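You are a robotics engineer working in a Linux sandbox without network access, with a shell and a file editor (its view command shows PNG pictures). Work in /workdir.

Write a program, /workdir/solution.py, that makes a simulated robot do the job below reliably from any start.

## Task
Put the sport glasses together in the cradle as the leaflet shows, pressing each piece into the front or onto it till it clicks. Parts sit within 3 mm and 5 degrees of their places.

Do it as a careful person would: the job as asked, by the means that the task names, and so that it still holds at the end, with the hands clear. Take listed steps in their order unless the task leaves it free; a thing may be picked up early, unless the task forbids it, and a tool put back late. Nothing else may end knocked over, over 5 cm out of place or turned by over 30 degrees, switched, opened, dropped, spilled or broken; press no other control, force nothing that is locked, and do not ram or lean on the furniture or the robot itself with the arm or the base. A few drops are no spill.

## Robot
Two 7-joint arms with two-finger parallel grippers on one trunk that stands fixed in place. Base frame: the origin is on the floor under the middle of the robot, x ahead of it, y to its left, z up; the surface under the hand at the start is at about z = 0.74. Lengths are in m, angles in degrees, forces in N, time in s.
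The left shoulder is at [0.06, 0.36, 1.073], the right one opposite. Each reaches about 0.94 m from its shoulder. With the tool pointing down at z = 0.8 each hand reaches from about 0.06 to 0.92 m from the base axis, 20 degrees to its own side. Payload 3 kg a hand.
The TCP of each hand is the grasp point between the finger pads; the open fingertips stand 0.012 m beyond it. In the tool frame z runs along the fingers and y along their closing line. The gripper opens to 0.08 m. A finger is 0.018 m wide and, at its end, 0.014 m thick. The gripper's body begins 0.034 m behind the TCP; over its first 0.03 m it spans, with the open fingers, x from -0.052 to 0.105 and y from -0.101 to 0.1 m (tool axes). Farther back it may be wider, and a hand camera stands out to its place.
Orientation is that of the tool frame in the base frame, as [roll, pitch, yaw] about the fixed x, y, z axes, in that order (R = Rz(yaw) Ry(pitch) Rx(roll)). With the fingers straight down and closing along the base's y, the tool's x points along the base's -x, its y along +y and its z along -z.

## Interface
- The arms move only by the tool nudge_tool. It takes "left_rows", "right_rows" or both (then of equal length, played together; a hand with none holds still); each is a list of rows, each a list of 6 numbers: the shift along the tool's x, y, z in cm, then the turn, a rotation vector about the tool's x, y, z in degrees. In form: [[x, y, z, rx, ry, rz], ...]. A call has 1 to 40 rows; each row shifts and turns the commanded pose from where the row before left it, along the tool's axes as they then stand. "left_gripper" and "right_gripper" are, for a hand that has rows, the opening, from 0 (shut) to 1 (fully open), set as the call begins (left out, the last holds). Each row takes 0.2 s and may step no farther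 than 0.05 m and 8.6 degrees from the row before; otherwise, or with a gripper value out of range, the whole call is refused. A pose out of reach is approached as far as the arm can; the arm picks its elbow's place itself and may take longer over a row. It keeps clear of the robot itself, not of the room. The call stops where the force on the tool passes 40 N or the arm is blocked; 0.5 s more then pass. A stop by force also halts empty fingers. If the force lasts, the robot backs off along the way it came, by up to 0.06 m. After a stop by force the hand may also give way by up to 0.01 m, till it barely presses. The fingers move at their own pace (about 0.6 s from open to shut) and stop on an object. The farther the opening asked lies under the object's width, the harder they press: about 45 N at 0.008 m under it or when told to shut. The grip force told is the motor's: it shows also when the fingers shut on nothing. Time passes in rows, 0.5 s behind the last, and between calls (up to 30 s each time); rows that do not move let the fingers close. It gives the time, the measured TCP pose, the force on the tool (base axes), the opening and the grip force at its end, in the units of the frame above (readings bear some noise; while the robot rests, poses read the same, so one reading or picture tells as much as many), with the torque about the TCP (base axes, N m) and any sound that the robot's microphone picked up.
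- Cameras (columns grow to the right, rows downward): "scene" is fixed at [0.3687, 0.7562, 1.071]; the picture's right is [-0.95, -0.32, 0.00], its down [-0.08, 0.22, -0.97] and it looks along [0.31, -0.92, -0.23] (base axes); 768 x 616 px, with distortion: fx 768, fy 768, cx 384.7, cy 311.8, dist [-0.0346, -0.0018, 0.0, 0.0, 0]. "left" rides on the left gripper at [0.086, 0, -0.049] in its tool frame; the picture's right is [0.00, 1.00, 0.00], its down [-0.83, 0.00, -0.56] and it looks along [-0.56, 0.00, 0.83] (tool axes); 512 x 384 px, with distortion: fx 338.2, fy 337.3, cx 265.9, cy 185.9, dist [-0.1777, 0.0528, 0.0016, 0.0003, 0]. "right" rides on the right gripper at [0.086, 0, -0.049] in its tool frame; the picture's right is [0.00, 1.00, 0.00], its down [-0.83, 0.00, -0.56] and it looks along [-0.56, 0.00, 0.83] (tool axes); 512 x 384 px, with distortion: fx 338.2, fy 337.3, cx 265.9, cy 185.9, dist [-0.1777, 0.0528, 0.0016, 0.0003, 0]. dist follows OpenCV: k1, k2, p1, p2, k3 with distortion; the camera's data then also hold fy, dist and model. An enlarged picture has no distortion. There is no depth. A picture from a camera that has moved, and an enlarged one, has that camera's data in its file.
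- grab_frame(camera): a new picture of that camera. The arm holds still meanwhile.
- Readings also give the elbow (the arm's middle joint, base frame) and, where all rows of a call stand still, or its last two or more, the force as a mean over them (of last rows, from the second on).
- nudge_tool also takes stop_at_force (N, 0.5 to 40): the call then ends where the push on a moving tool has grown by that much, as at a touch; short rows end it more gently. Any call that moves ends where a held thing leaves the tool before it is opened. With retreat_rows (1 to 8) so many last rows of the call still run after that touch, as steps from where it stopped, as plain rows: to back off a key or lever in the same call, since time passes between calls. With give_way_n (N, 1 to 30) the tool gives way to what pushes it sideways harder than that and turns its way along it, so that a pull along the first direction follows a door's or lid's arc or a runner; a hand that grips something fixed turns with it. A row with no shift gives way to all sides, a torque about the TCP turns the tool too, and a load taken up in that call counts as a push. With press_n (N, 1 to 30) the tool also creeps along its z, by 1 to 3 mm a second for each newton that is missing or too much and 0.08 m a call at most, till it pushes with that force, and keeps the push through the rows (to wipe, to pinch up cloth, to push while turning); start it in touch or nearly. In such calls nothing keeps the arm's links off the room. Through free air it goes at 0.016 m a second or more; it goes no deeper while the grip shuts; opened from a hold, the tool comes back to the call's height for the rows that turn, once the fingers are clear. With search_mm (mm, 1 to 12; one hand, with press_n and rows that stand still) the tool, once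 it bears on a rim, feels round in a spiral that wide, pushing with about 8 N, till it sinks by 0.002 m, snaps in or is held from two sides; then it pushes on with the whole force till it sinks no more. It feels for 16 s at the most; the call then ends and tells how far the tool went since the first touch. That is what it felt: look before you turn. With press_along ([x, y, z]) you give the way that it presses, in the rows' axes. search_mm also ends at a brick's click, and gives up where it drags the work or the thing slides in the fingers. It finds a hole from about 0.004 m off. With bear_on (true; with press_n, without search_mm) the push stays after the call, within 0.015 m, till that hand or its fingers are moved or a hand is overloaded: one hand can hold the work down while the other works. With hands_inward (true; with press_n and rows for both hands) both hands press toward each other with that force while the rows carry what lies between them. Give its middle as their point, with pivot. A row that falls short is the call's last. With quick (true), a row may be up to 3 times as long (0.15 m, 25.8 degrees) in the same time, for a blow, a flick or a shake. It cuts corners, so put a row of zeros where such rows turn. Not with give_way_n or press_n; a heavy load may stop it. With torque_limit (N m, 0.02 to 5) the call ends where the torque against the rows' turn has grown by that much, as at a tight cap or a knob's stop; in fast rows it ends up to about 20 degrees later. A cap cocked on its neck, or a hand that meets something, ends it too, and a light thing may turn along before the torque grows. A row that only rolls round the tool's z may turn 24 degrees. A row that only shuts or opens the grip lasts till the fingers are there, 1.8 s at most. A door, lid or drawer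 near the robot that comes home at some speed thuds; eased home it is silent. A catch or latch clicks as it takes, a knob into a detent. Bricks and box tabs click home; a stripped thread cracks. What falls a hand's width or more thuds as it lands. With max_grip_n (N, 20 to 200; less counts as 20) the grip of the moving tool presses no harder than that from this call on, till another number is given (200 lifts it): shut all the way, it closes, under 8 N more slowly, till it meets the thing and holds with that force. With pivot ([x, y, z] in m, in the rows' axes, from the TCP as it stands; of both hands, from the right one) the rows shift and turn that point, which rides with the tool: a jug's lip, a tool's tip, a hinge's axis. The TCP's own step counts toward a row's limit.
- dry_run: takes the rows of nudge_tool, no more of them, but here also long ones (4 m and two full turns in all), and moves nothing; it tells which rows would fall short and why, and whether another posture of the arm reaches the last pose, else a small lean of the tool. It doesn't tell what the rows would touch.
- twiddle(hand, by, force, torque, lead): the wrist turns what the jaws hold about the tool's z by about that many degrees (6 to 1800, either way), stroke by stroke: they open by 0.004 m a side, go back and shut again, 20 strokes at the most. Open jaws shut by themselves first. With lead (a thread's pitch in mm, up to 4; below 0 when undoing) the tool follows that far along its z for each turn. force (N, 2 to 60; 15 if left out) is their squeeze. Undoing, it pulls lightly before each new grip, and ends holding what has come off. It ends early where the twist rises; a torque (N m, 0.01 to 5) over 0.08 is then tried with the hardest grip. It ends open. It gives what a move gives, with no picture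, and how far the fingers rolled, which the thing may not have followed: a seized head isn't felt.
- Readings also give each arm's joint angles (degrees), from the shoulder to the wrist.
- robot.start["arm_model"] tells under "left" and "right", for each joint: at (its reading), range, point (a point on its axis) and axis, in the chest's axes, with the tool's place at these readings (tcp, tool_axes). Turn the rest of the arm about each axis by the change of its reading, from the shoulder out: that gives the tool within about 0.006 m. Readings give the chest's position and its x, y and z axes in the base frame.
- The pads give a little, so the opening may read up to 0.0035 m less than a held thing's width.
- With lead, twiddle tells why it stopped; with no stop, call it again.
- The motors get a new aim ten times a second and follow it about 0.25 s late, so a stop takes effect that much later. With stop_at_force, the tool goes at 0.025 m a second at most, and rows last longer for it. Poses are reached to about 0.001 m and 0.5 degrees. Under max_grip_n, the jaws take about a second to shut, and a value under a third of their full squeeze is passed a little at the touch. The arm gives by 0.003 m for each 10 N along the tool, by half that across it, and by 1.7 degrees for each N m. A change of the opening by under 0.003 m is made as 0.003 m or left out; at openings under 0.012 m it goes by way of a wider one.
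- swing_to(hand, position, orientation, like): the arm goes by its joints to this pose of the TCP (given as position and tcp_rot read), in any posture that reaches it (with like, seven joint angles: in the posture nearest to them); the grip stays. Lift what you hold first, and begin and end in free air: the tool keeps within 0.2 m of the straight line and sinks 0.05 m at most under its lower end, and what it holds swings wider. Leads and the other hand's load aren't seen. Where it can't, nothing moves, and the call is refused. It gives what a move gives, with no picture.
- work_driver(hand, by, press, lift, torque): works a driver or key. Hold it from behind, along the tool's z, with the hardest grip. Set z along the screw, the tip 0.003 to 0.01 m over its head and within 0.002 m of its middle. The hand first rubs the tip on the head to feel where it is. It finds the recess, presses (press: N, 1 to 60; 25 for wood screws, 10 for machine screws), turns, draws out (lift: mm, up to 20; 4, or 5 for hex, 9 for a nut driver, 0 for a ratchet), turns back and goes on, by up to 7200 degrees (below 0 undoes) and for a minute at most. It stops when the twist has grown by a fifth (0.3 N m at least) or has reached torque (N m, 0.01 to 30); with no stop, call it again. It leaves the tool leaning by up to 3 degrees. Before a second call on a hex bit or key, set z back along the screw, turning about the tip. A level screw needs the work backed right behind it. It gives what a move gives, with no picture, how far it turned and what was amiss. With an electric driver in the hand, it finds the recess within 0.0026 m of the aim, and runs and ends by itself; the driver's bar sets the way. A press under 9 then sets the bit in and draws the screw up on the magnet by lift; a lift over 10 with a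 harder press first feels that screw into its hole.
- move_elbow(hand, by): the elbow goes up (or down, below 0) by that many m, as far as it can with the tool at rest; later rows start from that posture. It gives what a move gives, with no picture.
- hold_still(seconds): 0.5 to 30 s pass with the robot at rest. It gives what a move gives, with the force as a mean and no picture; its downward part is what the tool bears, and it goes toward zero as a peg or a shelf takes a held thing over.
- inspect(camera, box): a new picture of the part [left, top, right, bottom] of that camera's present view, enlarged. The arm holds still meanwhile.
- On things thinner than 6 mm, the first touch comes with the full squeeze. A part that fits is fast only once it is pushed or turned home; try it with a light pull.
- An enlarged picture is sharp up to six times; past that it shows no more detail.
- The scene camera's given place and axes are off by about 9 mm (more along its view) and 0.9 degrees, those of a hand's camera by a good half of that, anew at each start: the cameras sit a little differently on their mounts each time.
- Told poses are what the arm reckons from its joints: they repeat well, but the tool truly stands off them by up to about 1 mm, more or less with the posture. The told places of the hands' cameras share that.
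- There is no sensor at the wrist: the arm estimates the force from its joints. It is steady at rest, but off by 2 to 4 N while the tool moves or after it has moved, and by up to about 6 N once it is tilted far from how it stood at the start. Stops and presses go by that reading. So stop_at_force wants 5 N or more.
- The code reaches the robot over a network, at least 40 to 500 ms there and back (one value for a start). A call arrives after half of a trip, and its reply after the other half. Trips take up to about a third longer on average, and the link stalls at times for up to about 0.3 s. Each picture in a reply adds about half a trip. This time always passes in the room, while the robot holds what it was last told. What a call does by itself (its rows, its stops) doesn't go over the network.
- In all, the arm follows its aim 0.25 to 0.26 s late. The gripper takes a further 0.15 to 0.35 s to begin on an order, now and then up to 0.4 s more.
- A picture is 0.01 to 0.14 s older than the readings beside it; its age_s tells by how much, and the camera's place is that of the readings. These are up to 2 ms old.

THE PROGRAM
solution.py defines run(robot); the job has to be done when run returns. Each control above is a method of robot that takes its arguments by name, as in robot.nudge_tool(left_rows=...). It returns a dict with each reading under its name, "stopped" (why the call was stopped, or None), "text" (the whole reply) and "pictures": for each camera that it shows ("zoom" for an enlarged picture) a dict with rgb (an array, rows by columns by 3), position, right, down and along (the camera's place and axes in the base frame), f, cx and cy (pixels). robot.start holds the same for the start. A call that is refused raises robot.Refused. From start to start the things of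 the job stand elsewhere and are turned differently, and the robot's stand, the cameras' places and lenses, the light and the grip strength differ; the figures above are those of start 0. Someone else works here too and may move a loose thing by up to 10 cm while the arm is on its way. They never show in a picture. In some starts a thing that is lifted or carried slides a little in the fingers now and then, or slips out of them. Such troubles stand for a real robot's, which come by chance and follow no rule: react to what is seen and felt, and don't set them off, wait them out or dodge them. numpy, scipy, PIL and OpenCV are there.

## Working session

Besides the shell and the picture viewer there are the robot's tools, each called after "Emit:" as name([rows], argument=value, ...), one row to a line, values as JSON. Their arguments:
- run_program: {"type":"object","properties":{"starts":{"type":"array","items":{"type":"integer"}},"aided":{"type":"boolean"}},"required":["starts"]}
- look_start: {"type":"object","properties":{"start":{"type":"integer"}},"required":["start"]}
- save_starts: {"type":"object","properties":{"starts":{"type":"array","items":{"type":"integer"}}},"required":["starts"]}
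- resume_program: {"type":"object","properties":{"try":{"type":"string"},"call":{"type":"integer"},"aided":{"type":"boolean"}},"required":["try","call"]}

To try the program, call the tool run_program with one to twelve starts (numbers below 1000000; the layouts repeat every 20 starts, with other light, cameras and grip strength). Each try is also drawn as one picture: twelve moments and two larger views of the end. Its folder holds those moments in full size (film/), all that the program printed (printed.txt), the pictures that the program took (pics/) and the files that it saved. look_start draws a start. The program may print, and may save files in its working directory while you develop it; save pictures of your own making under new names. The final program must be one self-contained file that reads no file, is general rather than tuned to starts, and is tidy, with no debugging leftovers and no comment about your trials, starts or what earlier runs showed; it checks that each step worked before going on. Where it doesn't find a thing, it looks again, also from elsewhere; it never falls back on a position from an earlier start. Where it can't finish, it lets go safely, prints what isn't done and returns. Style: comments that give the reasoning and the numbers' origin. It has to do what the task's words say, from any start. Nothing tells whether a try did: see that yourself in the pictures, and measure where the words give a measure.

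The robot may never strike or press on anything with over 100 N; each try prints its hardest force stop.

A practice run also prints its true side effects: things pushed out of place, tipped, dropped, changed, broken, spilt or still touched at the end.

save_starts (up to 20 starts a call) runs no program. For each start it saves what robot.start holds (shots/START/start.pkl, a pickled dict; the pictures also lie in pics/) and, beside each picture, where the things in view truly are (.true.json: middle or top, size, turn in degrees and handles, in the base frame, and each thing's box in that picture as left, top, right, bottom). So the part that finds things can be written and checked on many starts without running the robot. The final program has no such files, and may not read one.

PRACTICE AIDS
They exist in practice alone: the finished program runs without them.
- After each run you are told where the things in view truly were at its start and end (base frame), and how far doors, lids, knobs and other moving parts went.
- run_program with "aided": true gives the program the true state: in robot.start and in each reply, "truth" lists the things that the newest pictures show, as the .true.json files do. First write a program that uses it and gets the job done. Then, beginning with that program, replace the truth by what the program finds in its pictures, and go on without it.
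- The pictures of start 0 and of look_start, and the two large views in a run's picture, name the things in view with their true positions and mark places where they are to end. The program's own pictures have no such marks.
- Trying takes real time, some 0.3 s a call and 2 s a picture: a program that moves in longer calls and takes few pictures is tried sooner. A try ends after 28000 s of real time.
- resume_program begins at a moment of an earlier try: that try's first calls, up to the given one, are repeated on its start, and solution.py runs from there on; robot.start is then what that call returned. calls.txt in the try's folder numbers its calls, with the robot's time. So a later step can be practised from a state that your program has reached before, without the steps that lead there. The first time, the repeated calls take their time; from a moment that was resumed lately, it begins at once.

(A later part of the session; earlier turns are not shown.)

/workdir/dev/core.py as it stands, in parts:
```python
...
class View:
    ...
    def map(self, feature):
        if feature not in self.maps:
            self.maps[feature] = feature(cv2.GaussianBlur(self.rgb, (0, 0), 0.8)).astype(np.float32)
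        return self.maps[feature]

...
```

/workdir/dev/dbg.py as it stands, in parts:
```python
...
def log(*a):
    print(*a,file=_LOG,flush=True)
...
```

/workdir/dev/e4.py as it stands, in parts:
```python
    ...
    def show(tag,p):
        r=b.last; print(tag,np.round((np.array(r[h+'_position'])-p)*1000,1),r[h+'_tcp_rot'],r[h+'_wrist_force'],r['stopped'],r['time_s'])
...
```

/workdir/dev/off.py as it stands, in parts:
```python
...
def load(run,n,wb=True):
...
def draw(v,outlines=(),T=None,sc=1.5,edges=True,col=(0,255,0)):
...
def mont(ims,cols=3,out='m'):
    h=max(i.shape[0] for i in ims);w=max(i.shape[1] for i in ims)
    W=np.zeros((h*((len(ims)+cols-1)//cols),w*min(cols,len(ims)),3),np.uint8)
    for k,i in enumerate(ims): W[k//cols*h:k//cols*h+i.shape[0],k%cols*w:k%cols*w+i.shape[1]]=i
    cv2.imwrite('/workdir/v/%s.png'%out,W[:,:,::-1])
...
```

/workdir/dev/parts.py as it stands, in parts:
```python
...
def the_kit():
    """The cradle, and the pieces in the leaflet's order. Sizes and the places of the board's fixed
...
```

```bash
cd /workdir; cat /tmp/o2; grep -E "^PLAN|^<!|^< (check|measure|feel)|fit (check|set_up)|snap" runs/015_start2/log.txt | sed -E 's/ +/ /g; s/\[ /[/g; s/ \]/]/g; s/\{.stopped.*heard/heard/; s/(fit [a-z_]+) \[.(p[0-9]+).\] \[[^]]*\]/\1 \2/' | awk '!/fit check/ || !s[$3]++' | cut -c1-150 | head -120
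```

```text
0 f:L l:L l:L n:LLL n:LRR b:RLL b:LL s:L s:R t:R t:R e:RL e:RRRRR 40s
1 f:L l:L l:L n:RLL n:LL b:LLL b:LL s:L s:R t:R t:R e:RL e:R 29s
4 f:L l:L l:L n:LL n:LLL b:LRR b:LLL s:L s:L t:L t:L e:LL e:R 29s
5 f:L l:L l:L n:LLL n:RRR b:LL b:RRR s:R s:R t:R t:R e:RL e:RR 34s
6 f:L l:L l:L n:LL n:LLL b:LL b:LR s:R s:R t:R t:R e:L e:RR 27s
7 f:L l:L l:L n:LLL n:LLL b:RL b:RRL s:R s:R t:R t:R e:RL e:LLLLL 44s
8 f:L l:L l:L n:LLL n:LRR b:RRR b:RLL s:L s:L t:L t:R e:LL e:RRRRR 44s
9 f:L l:R l:R n:RR n:RRR b:RR b:RRR s:R s:R t:R t:R e:RL e:R 33s
10 f:L l:R l:R n:RLL n:LL b:RR b:RRR s:R s:R t:R t:R e:RL e:RR 26s
11 f:L l:L l:L n:LL n:LLL b:RLL b:RLL s:L s:R t:R t:R e:L e:!![ 26. 126.   4.] 35s
12 f:L l:L l:L n:LL n:LLL b:LL b:LRR s:R s:R t:R t:R e:RL e:LLLLL 38s
14 f:L l:L l:L n:LRR n:LRR b:RL b:LLL s:L s:R t:R t:R e:RL e:LLLLL 45s
15 f:L l:L l:L n:LL n:LLL b:LL b:RRL s:L s:R t:R t:R e:LL e:RR 34s
16 f:L l:L l:L n:LLL n:LL b:LL b:RLL s:L s:R t:R t:R e:RL e:LLLLL 42s
17 f:L l:L l:L n:LLLLL n:LL b:RL b:LLL s:L s:R t:R t:R e:L e:LLLLL 58s
18 f:L l:R l:R n:RLL n:LRR b:RR b:!![197.  51.   4.] s:R s:R t:R t:R e:L e:RR 40s
19 f:L l:R l:R n:RLL n:LRR b:RLL b:RL s:R s:R t:R t:R e:L e:R 29s
 fit set_up p0044 by [0. 21.97 0. 0. 0. 1.32] share 0.98
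 fit set_up p0044 by [0. -18.02 0. 0. 0. 1.32] share 0.98
< measure True [-182.06 5.84 3.8 53.1 -77.75 49.86] TRUE-est [0.1 -0.7 -0.3] tilt 90 yaw 119
< measure True [86.39 -114.8 2.87 -81.05 60.84 81.05] TRUE-est [0.3 0.2 0.3] tilt 90 yaw 72
< measure True [158.75 -173.61 3.06 71.65 -65.45 -65.45] TRUE-est [-0.7 -0.1 0.1] tilt 90 yaw 275
< measure True [47.37 -187.66 3.21 -16.37 118.89 -118.89] TRUE-est [-0.5 -0. 0.1] tilt 90 yaw 16
< measure True [171.6 -82.65 4.12 -88.52 54.44 88.52] TRUE-est [-0. 0.1 -1.] tilt 90 yaw -32
< measure True [166.47 130.16 3.64 -23.02 87.43 23.11] TRUE-est [-1.3 0.3 -0.4] tilt 90 yaw 173
PLAN #129 front l [-102. 99. 32. 0. -30. 0.] -> [71. 2. 33. 0. -30. 0.] G [70.6 -1.1 20.] w 8.9 20.9 True dry 7 6.1s
 fit check p0143 by [1.03 -0.74 0. 0. 0. 0.21] share 0.98
< check True [-171.27 99.06 12. 0. 0. 0.21] TRUE-est [0.6 0. -0.8] tilt 0 yaw -0
 fit check_hold p0154 by [-0.01 -0.31 -0.56 0.02 -0.08 0.12] share 0.97
< check_hold None [-171.27 99.06 12. 0. 0. 0.21] TRUE-est [0.7 0.3 -0.] tilt 0 yaw -0
 fit check p0155 by [0.83 -2.32 0. 0. 0. 0.38] share 0.93
< check True [0.82 -2.3 0. 0. 0. 0.34] TRUE-est [0.2 1.6 2.3] tilt 0 yaw -0
< feel_in True [-171.27 99.06 12. 0. 0. 0.21] 
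 fit check p0168 by [0.25 1.22 0. 0. 0. 0.18] share 0.95
< check True [1.04 1.93 14. 0. 0. 0.52] TRUE-est [-0.4 0.3 -1.] tilt 0 yaw 1
PLAN #168 lens l [-241. -16. 28. -90. 15. 0.] -> [-50. -1. 33. -89. 15. 0.] G [-13.5 0. 13.2] w 41.0 53.0 True dry 1 1.0s
 fit check p0174 by [0.51 0.4 0. 0. 0. 0.04] share 0.75
< check True [-226.99 -15.9 15. 0. 0. 0.04] TRUE-est [0.3 -0.3 -0.4] tilt 0 yaw -0
 fit check_hold p0185 by [-0.11 -0.23 0.45 -0.07 -0.46 -0.54] share 0.88
< check_hold None [-226.99 -15.9 15. 0. 0. 0.04] TRUE-est [0.1 -0.1 -0.9] tilt 0 yaw -0
 fit check p0186 by [-0.03 0.2 0. 0. 0. -0.04] share 0.91
< check True [1.02 2.13 14. 0. 0. 0.48] TRUE-est [0.6 0.3 -1.] tilt 0 yaw 1
< feel_in True [-226.99 -15.9 15. 0. 0. 0.04] 
 #202 t=269 l touch 43 to [-36.1 -1.46 4.43 -29.87 0.03 0.04] err [-0. 0.8 25.5] F [-0.7 -1.6 6.5] w 0.0 20.1 {'stop_at_force': 27} heard': 'snap'}
PLAN #203 lens l [-128. -16. 28. -90. -10. 0.] -> [53. -0. 32. -90. -10. 0.] G [14.5 0. 12.5] w 41.0 53.0 True dry 1 1.1s
 fit check p0209 by [-0.35 -0.13 0. 0. 0. 0.18] share 0.92
< check True [-142.85 -16.43 15. 0. 0. 0.18] TRUE-est [0.7 0. -0.5] tilt 0 yaw -0
 fit check_hold p0220 by [0.07 -0.16 -0.21 -0.09 -0.9 -0.32] share 0.77
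< check_hold None [-142.85 -16.43 15. 0. 0. 0.18] TRUE-est [0.6 0.6 -0.3] tilt 0 yaw -0
 fit check p0221 by [-1.02 -0.52 0. 0. 0. 0.24] share 0.96
< check True [0.02 1.6 14. 0. 0. 0.73] TRUE-est [1.6 0.8 -1.] tilt 0 yaw 1
< feel_in True [-142.85 -16.43 15. 0. 0. 0.18] 
 #237 t=318 l touch 43 to [36.98 -0.64 4.66 -30.11 0.03 0.2] err [0.7 -0.2 25.3] F [1.5 -0.2 3.4] w 0.0 14.8 {'stop_at_force': 27} heard': 'snap'}
PLAN #238 nose pad l [-182. 6. 13. -114. 0. -0.] -> [-80. -155. 13. -0. -0. 0.] G [9. 0. 0.] w 11.0 23.0 False dry 1 4.5s
 fit check p0244 by [-1.26 0.38 0. 0. 0. 0.4] share 0.86
< check True [-183.31 6.22 3.6 51.94 -78.71 51.94] TRUE-est [1.3 -0.1 -0.1] tilt 90 yaw 115
< measure True [-80.36 -155.4 3.16 -127.1 0.39 127.1] TRUE-est [0.7 0.3 0.3] tilt 90 yaw 87
PLAN #282 nose pad l [-80. -155. 13. -0. 0. 0.] -> [-80. -155. 13. -90. 0. 0.] G [-9. 0. 0.] w 11.0 23.0 False dry 1 5.3s
 fit check p0288 by [0.15 0.14 0. 0. 0. 0.1] share 0.56
< check True [-80.2 -155.26 3.6 -127.18 0.21 127.18] TRUE-est [0.5 0.2 -0.1] tilt 90 yaw 87
< measure True [-79.65 -154.62 2.68 -69.4 69.2 69.4] TRUE-est [-0.1 -0.5 0.8] tilt 90 yaw 86
PLAN #318 nose pad l [-80. -148. 15. 0. 50. 0.] -> [-87. -162. 16. -45. -27. 0.] G [-11.5 0. 6.7] w 15.0 27.0 False dry 1 2.9s
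 fit check p0324 by [-0.09 0.07 0. -0. 0. 0.48] share 0.92
< check True [-79.74 -154.55 3.6 -69.74 68.99 69.74] TRUE-est [0. -0.5 -0.1] tilt 90 yaw 86
< measure True [-80.72 -157.19 4.8 -0. -0. -135.15] TRUE-est [-0.7 -0.1 -0.3] tilt 0 yaw 226
PLAN #354 nose pad l [-80. -156. 16. -45. -10. 0.] -> [-10. -3. 32. -89. -10. 0.] G [-1.2 0. 10.4] w 15.0 27.0 True dry 1 2.4s
 fit check p0360 by [-0.41 0.18 0. 0. 0. 0.57] share 0.96
< check True [-81.13 -157.01 5.45 -0. -0. -134.59] TRUE-est [-0.3 -0.3 -1.] tilt 0 yaw 226
 fit check_hold p0371 by [0.19 -0.05 0.27 -0.14 -0.18 0.25] share 0.83
< check_hold None [-81.13 -157.01 5.45 -0. -0. -134.59] TRUE-est [-0.4 -0.4 -0.4] tilt 0 yaw 181
 fit check p0372 by [0.78 1.04 0. 0. 0. -0.49] share 0.92
< check True [0.79 2.64 14. 0. 0. 0.23] TRUE-est [-0.1 -0.4 -1.] tilt 0 yaw -0
< feel_in True [-81.13 -157.01 5.45 -0. -0. -134.59] 
 #378 t=516 l touch 31 to [-9.23 -2.66 11.48 -90.24 -9.6 -0.09] err [0.2 0.5 22.9] F [-0.9 -2.1 6.] w 14.7 26.4 {'stop_at_force': 27} heard': 'snap'}
PLAN #382 nose pad l [86. -115. 13. -74. 0. 0.] -> [-80. -155. 13. -90. 0. 0.] G [-9. 0. 0.] w 11.0 23.0 False dry 1 6.3s
 fit check p0386 by [-0.28 0.42 0. 0. -0. -0.82] share 0.78
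< check True [86.11 -114.38 3.6 -80.46 61.3 80.46] TRUE-est [0.6 -0.2 -0.4] tilt 90 yaw 62
< measure True [-79.79 -154.88 3.04 69.61 -69.07 69.61] TRUE-est [0.1 -0.2 0.4] tilt 90 yaw 87
PLAN #416 nose pad l [-80. -162. 15. -180. 50. 0.] -> [-87. -162. 16. -45. -27. 0.] G [11.5 0. 6.7] w 15.0 27.0 False dry 9 9.6s
 fit check p0430 by [0.28 -0.09 0. 0. -0. 0.04] share 0.57
< check True [-79.51 -154.97 3.6 69.63 -69.06 69.63] TRUE-est [-0.2 -0.1 -0.1] tilt 90 yaw 87
< measure True [-80.82 -156.34 5.09 166.58 68.21 0.] TRUE-est [-0.8 0. -0.6] tilt 180 yaw 225
PLAN #460 nose pad l [-75. -150. 15. -45. 40. 0.] -> [-86. -161. 15. -45. -37. 0.] G [8.4 0. -10.] w 15.0 27.0 False dry 1 4.3s
 fit check p0466 by [-0.08 -0.17 0. 0. 0. 0.51] share 0.96
< check True [-80.9 -156.5 5.45 166.27 68.95 0.] TRUE-est [-0.7 0.2 -1.] tilt 180 yaw 225
< measure True [-80.2 -155.83 3.45 -101.38 -39.74 -99.61] TRUE-est [-0.4 -0.4 0.] tilt 90 yaw 268
PLAN #496 nose pad l [-75. -151. 15. -45. 50. -0.] -> [-87. -162. 16. -45. -27. 0.] G [11.5 0. 6.7] w 15.0 27.0 False dry 1 3.1s
 fit check p0502 by [-0.12 0.19 0. -0. -0. -0.02] share 0.71
< check True [-80.33 -155.64 3.6 -101.03 -41.55 -101.03] TRUE-est [-0.3 -0.6 -0.1] tilt 90 yaw 268
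< measure True [-82.46 -156.69 4.93 -0. -0. -135.13] TRUE-est [0. -0.7 -0.5] tilt 0 yaw 45
PLAN #532 nose pad l [-83. -158. 16. -45. 10. 0.] -> [11. -2. 32. -90. 10. 0.] G [1.2 -0. 10.4] w 15.0 27.0 True dry 1 2.5s
 fit check p0538 by [0.36 0.04 0. 0. 0. 0.58] share 1.00
< check True [-82.09 -156.65 5.45 -0. -0. -134.54] TRUE-est [-0.4 -0.8 -1.] tilt 0 yaw 45
 fit check_hold p0549 by [-0.22 -0.04 0.23 0.09 0.24 -0.24] share 0.99
< check_hold None [-82.09 -156.65 5.45 -0. -0. -134.54] TRUE-est [-0. -0.5 -0.7] tilt 0 yaw -0
 fit check p0550 by [-0.12 0.18 0. 0. 0. 0.03] share 0.93
< check True [0.68 2.83 14. 0. 0. 0.26] TRUE-est [-0. -0.5 -1.] tilt 0 yaw -0
< feel_in False [-82.09 -156.65 5.45 -0. -0. -134.54] 
<! insert Trouble('the nose pad did not go in')
 fit check_hold p0596 by [-0.1 0.11 0.17 0.02 0.14 0.32] share 0.97
< check_hold None [-82.09 -156.65 5.45 -0. -0. -134.54] TRUE-est [-0.2 -0.7 -0.9] tilt 0 yaw 1
 fit check p0597 by [0.52 0.89 0. 0. 0. 0.17] share 0.95
< check True [1.2 3.71 14. 0. 0. 0.43] TRUE-est [0.3 -0.3 -1.] tilt 0 yaw 1
< feel_in False [-82.09 -156.65 5.45 -0. -0. -134.54] 
<! insert Trouble('the nose pad did not go in')
< measure True [-82.41 -156.83 4.98 0. 0. 45.25] TRUE-est [-0.2 0.4 -0.5] tilt 0 yaw 46
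PLAN #661 nose pad l [-83. -158. 16. -45. 10. 0.] -> [11. -1. 32. -90. 10. 0.] G [-1.2 0. 10.4] w 15.0 27.0 True dry 1 2.4s
 fit check p0667 by [-0.04 0.28 0. 0. 0. 1.03] share 0.96
< check True [-82.45 -156.55 5.45 0. 0. 46.15] TRUE-est [-0.1 0.1 -1.] tilt 0 yaw 46
 fit check_hold p0678 by [0.04 -0.13 0.07 -0.05 0.07 -0.2] share 0.95
< check_hold None [-82.45 -156.55 5.45 0. 0. 46.15] TRUE-est [-0.4 -0.5 -0.8] tilt 0 yaw 1
 fit check p0679 by [-0.3 0.08 0. 0. 0. -0.32] share 0.94
< check True [0.9 3.8 14. 0. 0. 0.1] TRUE-est [-0.4 -0.5 -1.] tilt 0 yaw -0
< feel_in True [-82.45 -156.55 5.45 0. 0. 46.15] 
 #700 t=975 l touch 31 to [10.31 -2.32 12.06 -89.49 9.95 -0.11] err [0.2 0.7 22.5] F [-0.7 -0.6 2.7] w 14.7 27.2 {'stop_at_force': 27} heard': 'snap'}
PLAN #704 brow pad l [153. -174. 15. -85. -20. 0.] -> [-80. -165. 15. -180. 57. 0.] G [0. 11.2 5.7] w 44.0 56.0 False dry 22 15.3s
 fit check p0731 by [-0.37 0.14 0. 0. 0. -0.] share 0.96
< check True [158.37 -173.46 4. 71.65 -65.45 -65.45] TRUE-est [-0.3 -0.3 -0.9] tilt 90 yaw 275
< measure True [-80.13 -155.89 4.66 0. 0. 179.95] TRUE-est [-0.4 -0.3 -0.2] tilt 0 yaw 180
PLAN #761 brow pad l [-80. -156. 14. -90. 0. 0.] -> [-33. 27. 31. -90. 0. 0.] G [0. 0. 9.] w 8.0 20.0 True dry 1 1.9s
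 fit check p0767 by [-0.02 0.21 0. 0. 0. -0.17] share 0.98
< check True [-80.16 -155.68 5.4 0. 0. 179.78] TRUE-est [-0.4 -0.5 -0.9] tilt 0 yaw 180
 fit check_hold p0778 by [0.09 -0.05 0. -0.12 -0.02 0.61] share 0.26
< check_hold None [-80.16 -155.68 5.4 0. 0. 179.78] TRUE-est [-2.8 -0.3 2.2] tilt 1 yaw 180
 fit check p0779 by [-0.74 -0.79 0. 0. 0. -0.4] share 0.89
< check True [0.17 3.01 14. 0. 0. -0.29] TRUE-est [0.5 -0.7 -1.] tilt 0 yaw -0
< feel_in False [-80.16 -155.68 5.4 0. 0. 179.78] 
<! insert Trouble('the brow pad did not go in')
 fit check_hold p0825 by [-0.03 0.04 -0.02 0.03 -0.02 0.16] share 0.98
< check_hold None [-80.16 -155.68 5.4 0. 0. 179.78] TRUE-est [-2.4 -0.8 2.2] tilt 2 yaw 180
 fit check p0826 by [0.57 1.29 0. 0. 0. -0.18] share 0.87
< check True [0.74 4.3 14. 0. 0. -0.46] TRUE-est [-0.2 -1. -1.] tilt 0 yaw -0
 #852 t=1177 l touch 18 to [-33.29 26.29 29.94 -90.89 1.95 0.1] err [0.8 0.6 4.2] F [0.4 -0.8 2.9] w 7.3 27.1 {'stop_at_force': 6} heard': 'snap'}
< feel_in True [-80.16 -155.68 5.4 0. 0. 179.78] 
PLAN #857 brow pad l [49. -194. 15. -164. 55. 0.] -> [-6. -161. 15. -45. -22. 0.] G [0. -10.7 6.6] w 44.0 56.0 False dry 1 2.9s
 fit check p0863 by [0.98 0.03 0. -0. 0. -0.2] share 0.62
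< check True [48.34 -187.64 4. -16.18 119. -119.] TRUE-est [-0.4 0.1 -0.7] tilt 90 yaw 16
```

```bash
cd /workdir; cat > dev/lg.sh <<'E'
#!/bin/bash
# lg.sh rundir from to : compact log between call numbers
awk -v a=$2 -v b=$3 '{ if (match($0,/#[0-9]+/)) n=substr($0,RSTART+1,RLENGTH-1)+0; if (n>=a && n<=b) print }' /workdir/runs/$1/log.txt | sed -E "s/ +/ /g; s/\[ /[/g; s/ \]/]/g; s/'stopped': .stopped in row [0-9]+ \([a-z]+ hand\): the force on the tool changed by as much[^']*'?/STOP/; s/\{'stop_at_force': ([0-9.]+)\}/f\1/; s/ t=[0-9]+//; s/(fit [a-z_]+) \[.(p[0-9]+).\] \[[^]]*\]/\1 \2/; s/\. / /g; s/-0 /0 /g" | cut -c1-${4:-170}
E
chmod +x dev/lg.sh; dev/lg.sh 015_start2 550 592 | grep -E "touch|#55[1-4]"; echo; dev/lg.sh 015_start2 680 700 | grep touch; echo;  dev/lg.sh 015_start2 767 778; dev/lg.sh 015_start2 779 853 | grep touch | head -4; dev/lg.sh 015_start2 1 700 | grep -E "touch.*f5" | cut -c1-110
```

```text
 #551 l move 4 to [10.18 -2.03 56.42 -89.5 9.76 0.09] err [-0.7 0 0.] F [-0.5 -1.1 2.5] w 14.0 26.3 
 #552 l move 4 to [10.76 -1.99 49.4 -89.66 9.67 -0.09] err [-0.2 0.2 -0.] F [0.1 -1.7 1.7] w 14.7 27.0 
 #553 l move 3 to [10.34 -2.24 45.95 -89.67 9.67 -0.13] err [0.5 0.6 -0.1] F [0.8 -1.6 1.9] w 14.7 27.0 
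 #554 l move 3 to [9.77 -2.53 43.5 -89.67 9.67 -0.14] err [-0.5 0.5 -0.1] F [-0.2 0.5 1.8] w 14.7 27.3 
 #555 l touch 18 to [10.58 -2.42 29.53 -89.68 9.67 -0.14] err [-0.1 0.4 9.9] F [1.8 -2.2 2.3] w 14.7 26.7 f6 {STOP}
 #558 l touch 18 to [11.84 -1.69 29.25 -89.41 9.81 0.22] err [-0.2 -0.4 10.7] F [-0.2 -0.4 1.4] w 14.7 27.1 f6 {STOP}
 #561 l touch 18 to [10.87 -0.47 29.46 -89.47 9.66 0.12] err [0.2 -0.8 10.3] F [-0.3 -1.7 2.9] w 14.7 26.8 f6 {STOP}
 #564 l touch 18 to [9.67 -0.8 29.51 -89.47 9.66 0.12] err [-0.4 0.6 11.1] F [-0.2 -0.2 0.4] w 14.7 27.2 f6 {STOP}
 #567 l touch 18 to [8.71 -1.47 29.45 -89.46 9.91 0.17] err [-0.7 -0.3 10.9] F [-0.5 -2.1 2.4] w 14.7 26.7 f6 {STOP}
 #570 l touch 18 to [9.52 -3.42 29.5 -89.47 9.7 -0.12] err [-0.2 0.4 10.8] F [0 -0.2 1.] w 14.7 27.4 f6 {STOP}
 #573 l touch 18 to [11.06 -3.24 29.55 -89.76 9.9 0.17] err [0 -0.3 11.] F [-0.2 -1 2.6] w 14.7 27.0 f6 {STOP}
 #576 l touch 18 to [12.84 -2.93 29.4 -89.46 9.91 0.17] err [-0.2 -0.1 11.] F [-0.2 -0.5 2.2] w 14.7 26.8 f6 {STOP}
 #579 l touch 18 to [12.6 -0.82 29.56 -89.47 9.66 0.12] err [-0.4 0.5 10.3] F [-0.4 0 2.7] w 14.7 26.9 f6 {STOP}
 #582 l touch 18 to [10.18 0.93 29.46 -89.47 9.66 0.12] err [-0.1 -1 11.1] F [-1.2 -1.9 0.4] w 14.7 27.2 f6 {STOP}
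 #585 l touch 18 to [7.94 -0.65 29.35 -89.71 9.9 0.17] err [0 -0.4 11.3] F [0.3 -0.5 1.5] w 14.7 26.9 f6 {STOP}
 #588 l touch 18 to [7.73 -3.37 29.4 -89.47 9.7 -0.12] err [-0.1 -0.1 11.2] F [0.5 -0.8 2.2] w 14.7 26.7 f6 {STOP}
 #591 l touch 18 to [10.5 -4.67 29.26 -89.47 9.66 0.12] err [-0.1 0.1 11.2] F [-0.8 0.9 2.2] w 14.7 26.4 f6 {STOP}

 #684 l touch 18 to [11.31 -1.05 29.2 -89.71 9.92 -0.04] err [-0.5 0.1 10.] F [0.8 -1 2.] w 14.7 27.0 f6 {STOP}
 #687 l touch 18 to [12.77 -1.09 29.2 -89.87 9.9 0.16] err [0 0.5 11.4] F [0.8 -0.1 2.8] w 14.7 27.6 f6 {STOP}
 #690 l touch 17 to [11.79 0.55 29.55 -89.64 9.9 0.02] err [0 -1.2 10.2] F [0.7 0.4 1.] w 14.7 27.4 f6 {STOP}
 #693 l touch 18 to [10.06 0.35 29.45 -89.63 9.95 -0.23] err [0.9 -0.8 10.] F [-1 -0.3 1.1] w 14.7 27.2 f6 {STOP}
 #696 l touch 18 to [9.57 -1.41 29.35 -89.64 9.9 0.02] err [-0.8 0.8 11.1] F [2.2 0.1 1.2] w 14.7 27.8 f6 {STOP}
 #699 l touch 18 to [10.22 -2.31 29.35 -89.89 9.9 0.02] err [0.2 0.2 6.7] F [0.2 -2 2.7] w 14.7 27.1 f6 {STOP}
 #700 l touch 31 to [10.31 -2.32 12.06 -89.49 9.95 -0.11] err [0.2 0.7 22.5] F [-0.7 -0.6 2.7] w 14.7 27.2 f27 {STOP, 'heard': 'snap'}

 #768 l move 4 to [-80.16 -155.68 38.4 -90.22 0 0.] err [-0.4 -0.3 -0.6] F [1 -1.5 0.7] w 19.6 0.0 
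 #769 l move 3 to [-79.79 -155.44 26.92 -90.26 -0.22 0.06] err [1.1 -0.2 -0.1] F [0.1 -2.4 0.2] w 19.6 0.0 
 #770 l move 4 to [-81.03 -155.47 18.45 -90.24 -0.2 0.07] err [-0.4 0.3 -0.2] F [1 -0.6 4.] w 19.6 0.0 
 #771 l touch 6 to [-79.88 -155.89 14.55 -90.23 -0.19 0.08] err [-0.4 -0.2 0.9] F [-0.7 -2.1 1.] w 19.6 0.0 f5.0 
 #772 l jaws 4 to [-79.88 -155.89 14.55 -90.23 -0.19 0.08] err [-0.2 -0.2 0.4] F [-0.7 -0.8 1.3] w 7.0 27.2 {'max_grip_n': 200} 
 #773 l jaws 1 to [-79.88 -155.89 14.55 -90.23 -0.19 0.08] err [-0.2 -0.2 0.4] F [-0.6 -0.5 1.4] w 7.0 26.9 
 #774 l move 3 to [-79.88 -155.89 34.55 -90.23 -0.19 0.08] err [-0.7 -0.6 0.2] F [-0.1 -2.6 1.8] w 7.0 26.7 
 #775 l move 2 to [-80.03 -156.01 59.59 -90.19 -0.17 0.09] err [0.3 -0.2 0.2] F [1.4 -0.8 -0.2] w 7.0 27.3 
< pick True [-80.16 -155.68 5.4 0 0 179.78] 
> insert brow pad #775
 #777 l move 7 to [-33.26 27.04 79.01 -89.9 0 0.] err [-0.6 -0.3 -0.2] F [1 -2.7 -0.7] w 7.0 27.2 
> check_hold brow pad #777
 pic p0778 left check_hold
 fit check_hold p0778 by [0.09 -0.05 0 -0.12 -0.02 0.61] share 0.26
 fit check_hold p0778 by [3.14 0.14 -0.69 0.07 -2 0.16] share 1.00
 fit check_hold p0778 by [3.19 0.14 -0.76 0.07 -2.14 0.16] share 1.00
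< check_hold None [-80.16 -155.68 5.4 0 0 179.78] TRUE-est [-2.8 -0.3 2.2] tilt 1 yaw 180
> check front #778
 pic p0779 left check
 fit check p0779 by [-0.74 -0.79 0 0 0 -0.4] share 0.89
 fit check p0779 by [-0.73 -0.79 0 0 0 -0.39] share 0.89
 fit check p0779 by [-0.77 -0.77 0 0 0 -0.37] share 0.89
< check True [0.17 3.01 14 0 0 -0.29] TRUE-est [0.5 -0.7 -1.] tilt 0 yaw -0
 #784 l touch 17 to [-36.46 26.3 29.7 -90.65 1.95 0.3] err [0 0.5 9.6] F [0.2 -0.5 2.9] w 7.0 27.1 f6 {STOP}
 #787 l touch 18 to [-35.19 26.31 29.66 -90.32 1.76 0.2] err [-0.3 0 9.7] F [-0.9 0.4 1.8] w 7.0 27.3 f6 {STOP}
 #790 l touch 18 to [-35.53 27.78 29.96 -90.48 1.96 0.05] err [-0.1 -0.3 9.4] F [-0.8 -0.8 1.7] w 7.0 27.0 f6 {STOP}
 #793 l touch 18 to [-37.28 27.84 29.71 -90.48 1.96 0.05] err [-0.2 -0.9 9.6] F [0.9 -1.8 2.3] w 7.0 27.0 f6 {STOP}
 #16 l touch 22 to [-31.56 -0.37 17.18 0.38 0 0.04] err [-0.1 0.2 9.7] F [-0.6 0 1.7] w 0.0 21.3 f5.0 {STOP}
 #32 r touch 22 to [40.85 4.29 15.11 -0.05 -0.03 -0.05] err [0.5 0.1 10.9] F [-1 -1.5 -0.3] w 0.0 21.0 f5.0 {S
 #147 l touch 6 to [-100.44 98.28 31.64 0 -29.95 0.01] err [-0.8 -0.4 0.1] F [0.2 -0.7 3.4] w 20.6 0.1 f5.0 
 #178 l touch 5 to [-240.39 -15.59 28.67 -89.97 15.02 0.01] err [0.1 0.3 0.3] F [1.3 -0.5 2.] w 53.6 0.1 f5.0 
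 #213 l touch 6 to [-127.99 -16.22 26.89 -89.79 -9.81 0.08] err [0.2 -0.1 0.3] F [0.5 -2.1 1.4] w 52.5 0.0 f5.
 #248 l touch 12 to [-182.91 5.79 7.61 -112.93 -0.01 0.01] err [0.1 0.3 4.2] F [-1 -0.1 2.4] w 23.1 0.1 f5.0 {
 #258 l touch 23 to [-80.51 -154.75 2.26 -0.25 -0.18 -0.09] err [0.2 0.1 9.8] F [0.8 -1.5 2.3] w 10.1 27.3 f5.
 #292 l touch 11 to [-80.41 -155.69 8.28 -0.18 0.01 0.01] err [0.3 0.7 3.8] F [0.6 -0.4 3.6] w 23.1 0.1 f5.0 {
 #302 l touch 23 to [-80 -155.42 2.95 -90.04 -0.03 -0.06] err [0.4 1 9.2] F [0.7 -0.5 0.9] w 10.1 27.3 f5.0 {S
 #328 l touch 12 to [-80.3 -147.8 9.93 0.83 49.98 0.21] err [0 0.2 4.9] F [-0.3 -1.4 2.8] w 26.9 0.0 f5.0 {STO
 #338 l touch 23 to [-86.62 -161.69 5.64 -44.97 -27.16 0.16] err [0.1 -0.6 9.9] F [1 -0.1 4.6] w 14.0 26.7 f5.
 #364 l touch 6 to [-79.97 -156.32 15.71 -44.56 -10.01 0.02] err [0.1 -0.4 -0.1] F [1.1 -1.4 2.3] w 26.9 0.0 f
 #390 l touch 12 to [86.29 -114.36 7.45 -74.4 -0.2 -0.] err [-0.5 -0.1 4.6] F [0.4 -2.3 1.9] w 21.7 0.1 f5.0 {
 #400 l touch 23 to [-79.71 -155.4 1.91 -89.93 -0.03 -0.06] err [-0.3 0.5 10.3] F [-2.1 -0.2 4.3] w 10.1 26.8 
 #434 l touch 12 to [-79.14 -161.72 10.11 -179.54 50.18 0.25] err [-0.1 0.3 4.7] F [2.3 0.3 2.8] w 27.3 0.1 f5
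 #444 l touch 23 to [-86.67 -161.71 5.2 -45.02 -27.05 0.15] err [-0.1 0.1 9.9] F [2.7 -2.4 2.8] w 14.0 27.4 f5
 #470 l touch 13 to [-74.73 -150.85 10.01 -44.82 39.9 -0.14] err [-0.8 0.3 4.7] F [-1.8 -0.3 2.3] w 26.9 0.1 f
 #480 l touch 22 to [-86.11 -159.85 4.84 -45.07 -37.14 0.05] err [0.9 -0.4 10.2] F [0.7 1.7 1.9] w 14.0 26.9 f
 #506 l touch 12 to [-75.67 -150.52 10.24 -45.27 49.97 0.01] err [0.5 0.3 4.4] F [-0.3 -0.9 2.3] w 26.9 0.1 f5
 #516 l touch 23 to [-86.96 -161.96 4.97 -45 -27.07 -0.19] err [-0.9 0 9.9] F [1.4 0.5 4.4] w 14.0 27.5 f5.0 {
 #542 l touch 6 to [-82.5 -157.38 15.62 -44.51 9.98 0.01] err [-0.5 -0.8 0.5] F [-0.9 0.5 1.2] w 26.9 0.1 f5.0
 #645 l touch 23 to [-82.89 -157.68 5.6 -44.44 9.75 0.05] err [-0.3 0.2 9.8] F [1 -1 1.7] w 14.7 26.9 f5.0 {ST
 #671 l touch 6 to [-83.17 -157.52 15.61 -43.84 9.99 -0.02] err [0.4 0.2 0.3] F [0.3 -2.5 2.1] w 26.6 0.0 f5.0
```

```bash
cd /workdir; cat > dev/show.py <<'E'
# show.py run scale cols n... : pictures with the best fitted model
from off import *
r='/workdir/runs/'+sys.argv[1]; F=pickle.load(open(r+'/fits.pkl','rb')); cr,P=the_kit(); P=P+[cr]; ims=[]
for n in map(int,sys.argv[4:]):
    v=load(r,n); C=[f for f in F if v.name==f[0][-1] and f[2] is not None]
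    if C: f=max(C,key=lambda f:f[4]); ims.append(draw(v,P[f[2]].outlines,f[3],sc=float(sys.argv[2])))
    else: ims.append(draw(v,sc=float(sys.argv[2])))
mont(ims,int(sys.argv[3]))
E
dev/lg.sh 015_start2 262 282 | grep pic; dev/lg.sh 015_start2 400 416 | grep pic; cd dev; python3 show.py 015_start2 .75 5 $(./lg.sh 015_start2 262 282 | grep pic | cut -c7-10) $(./lg.sh 015_start2 400 416 | grep pic | cut -c7-10) 288 430 549 550 778 825 779 155 863
```

```text
 pic p0266 left look
 pic p0270 left look
 pic p0282 left look
 pic p0408 left look
 pic p0412 left look
 pic p0416 left look
```

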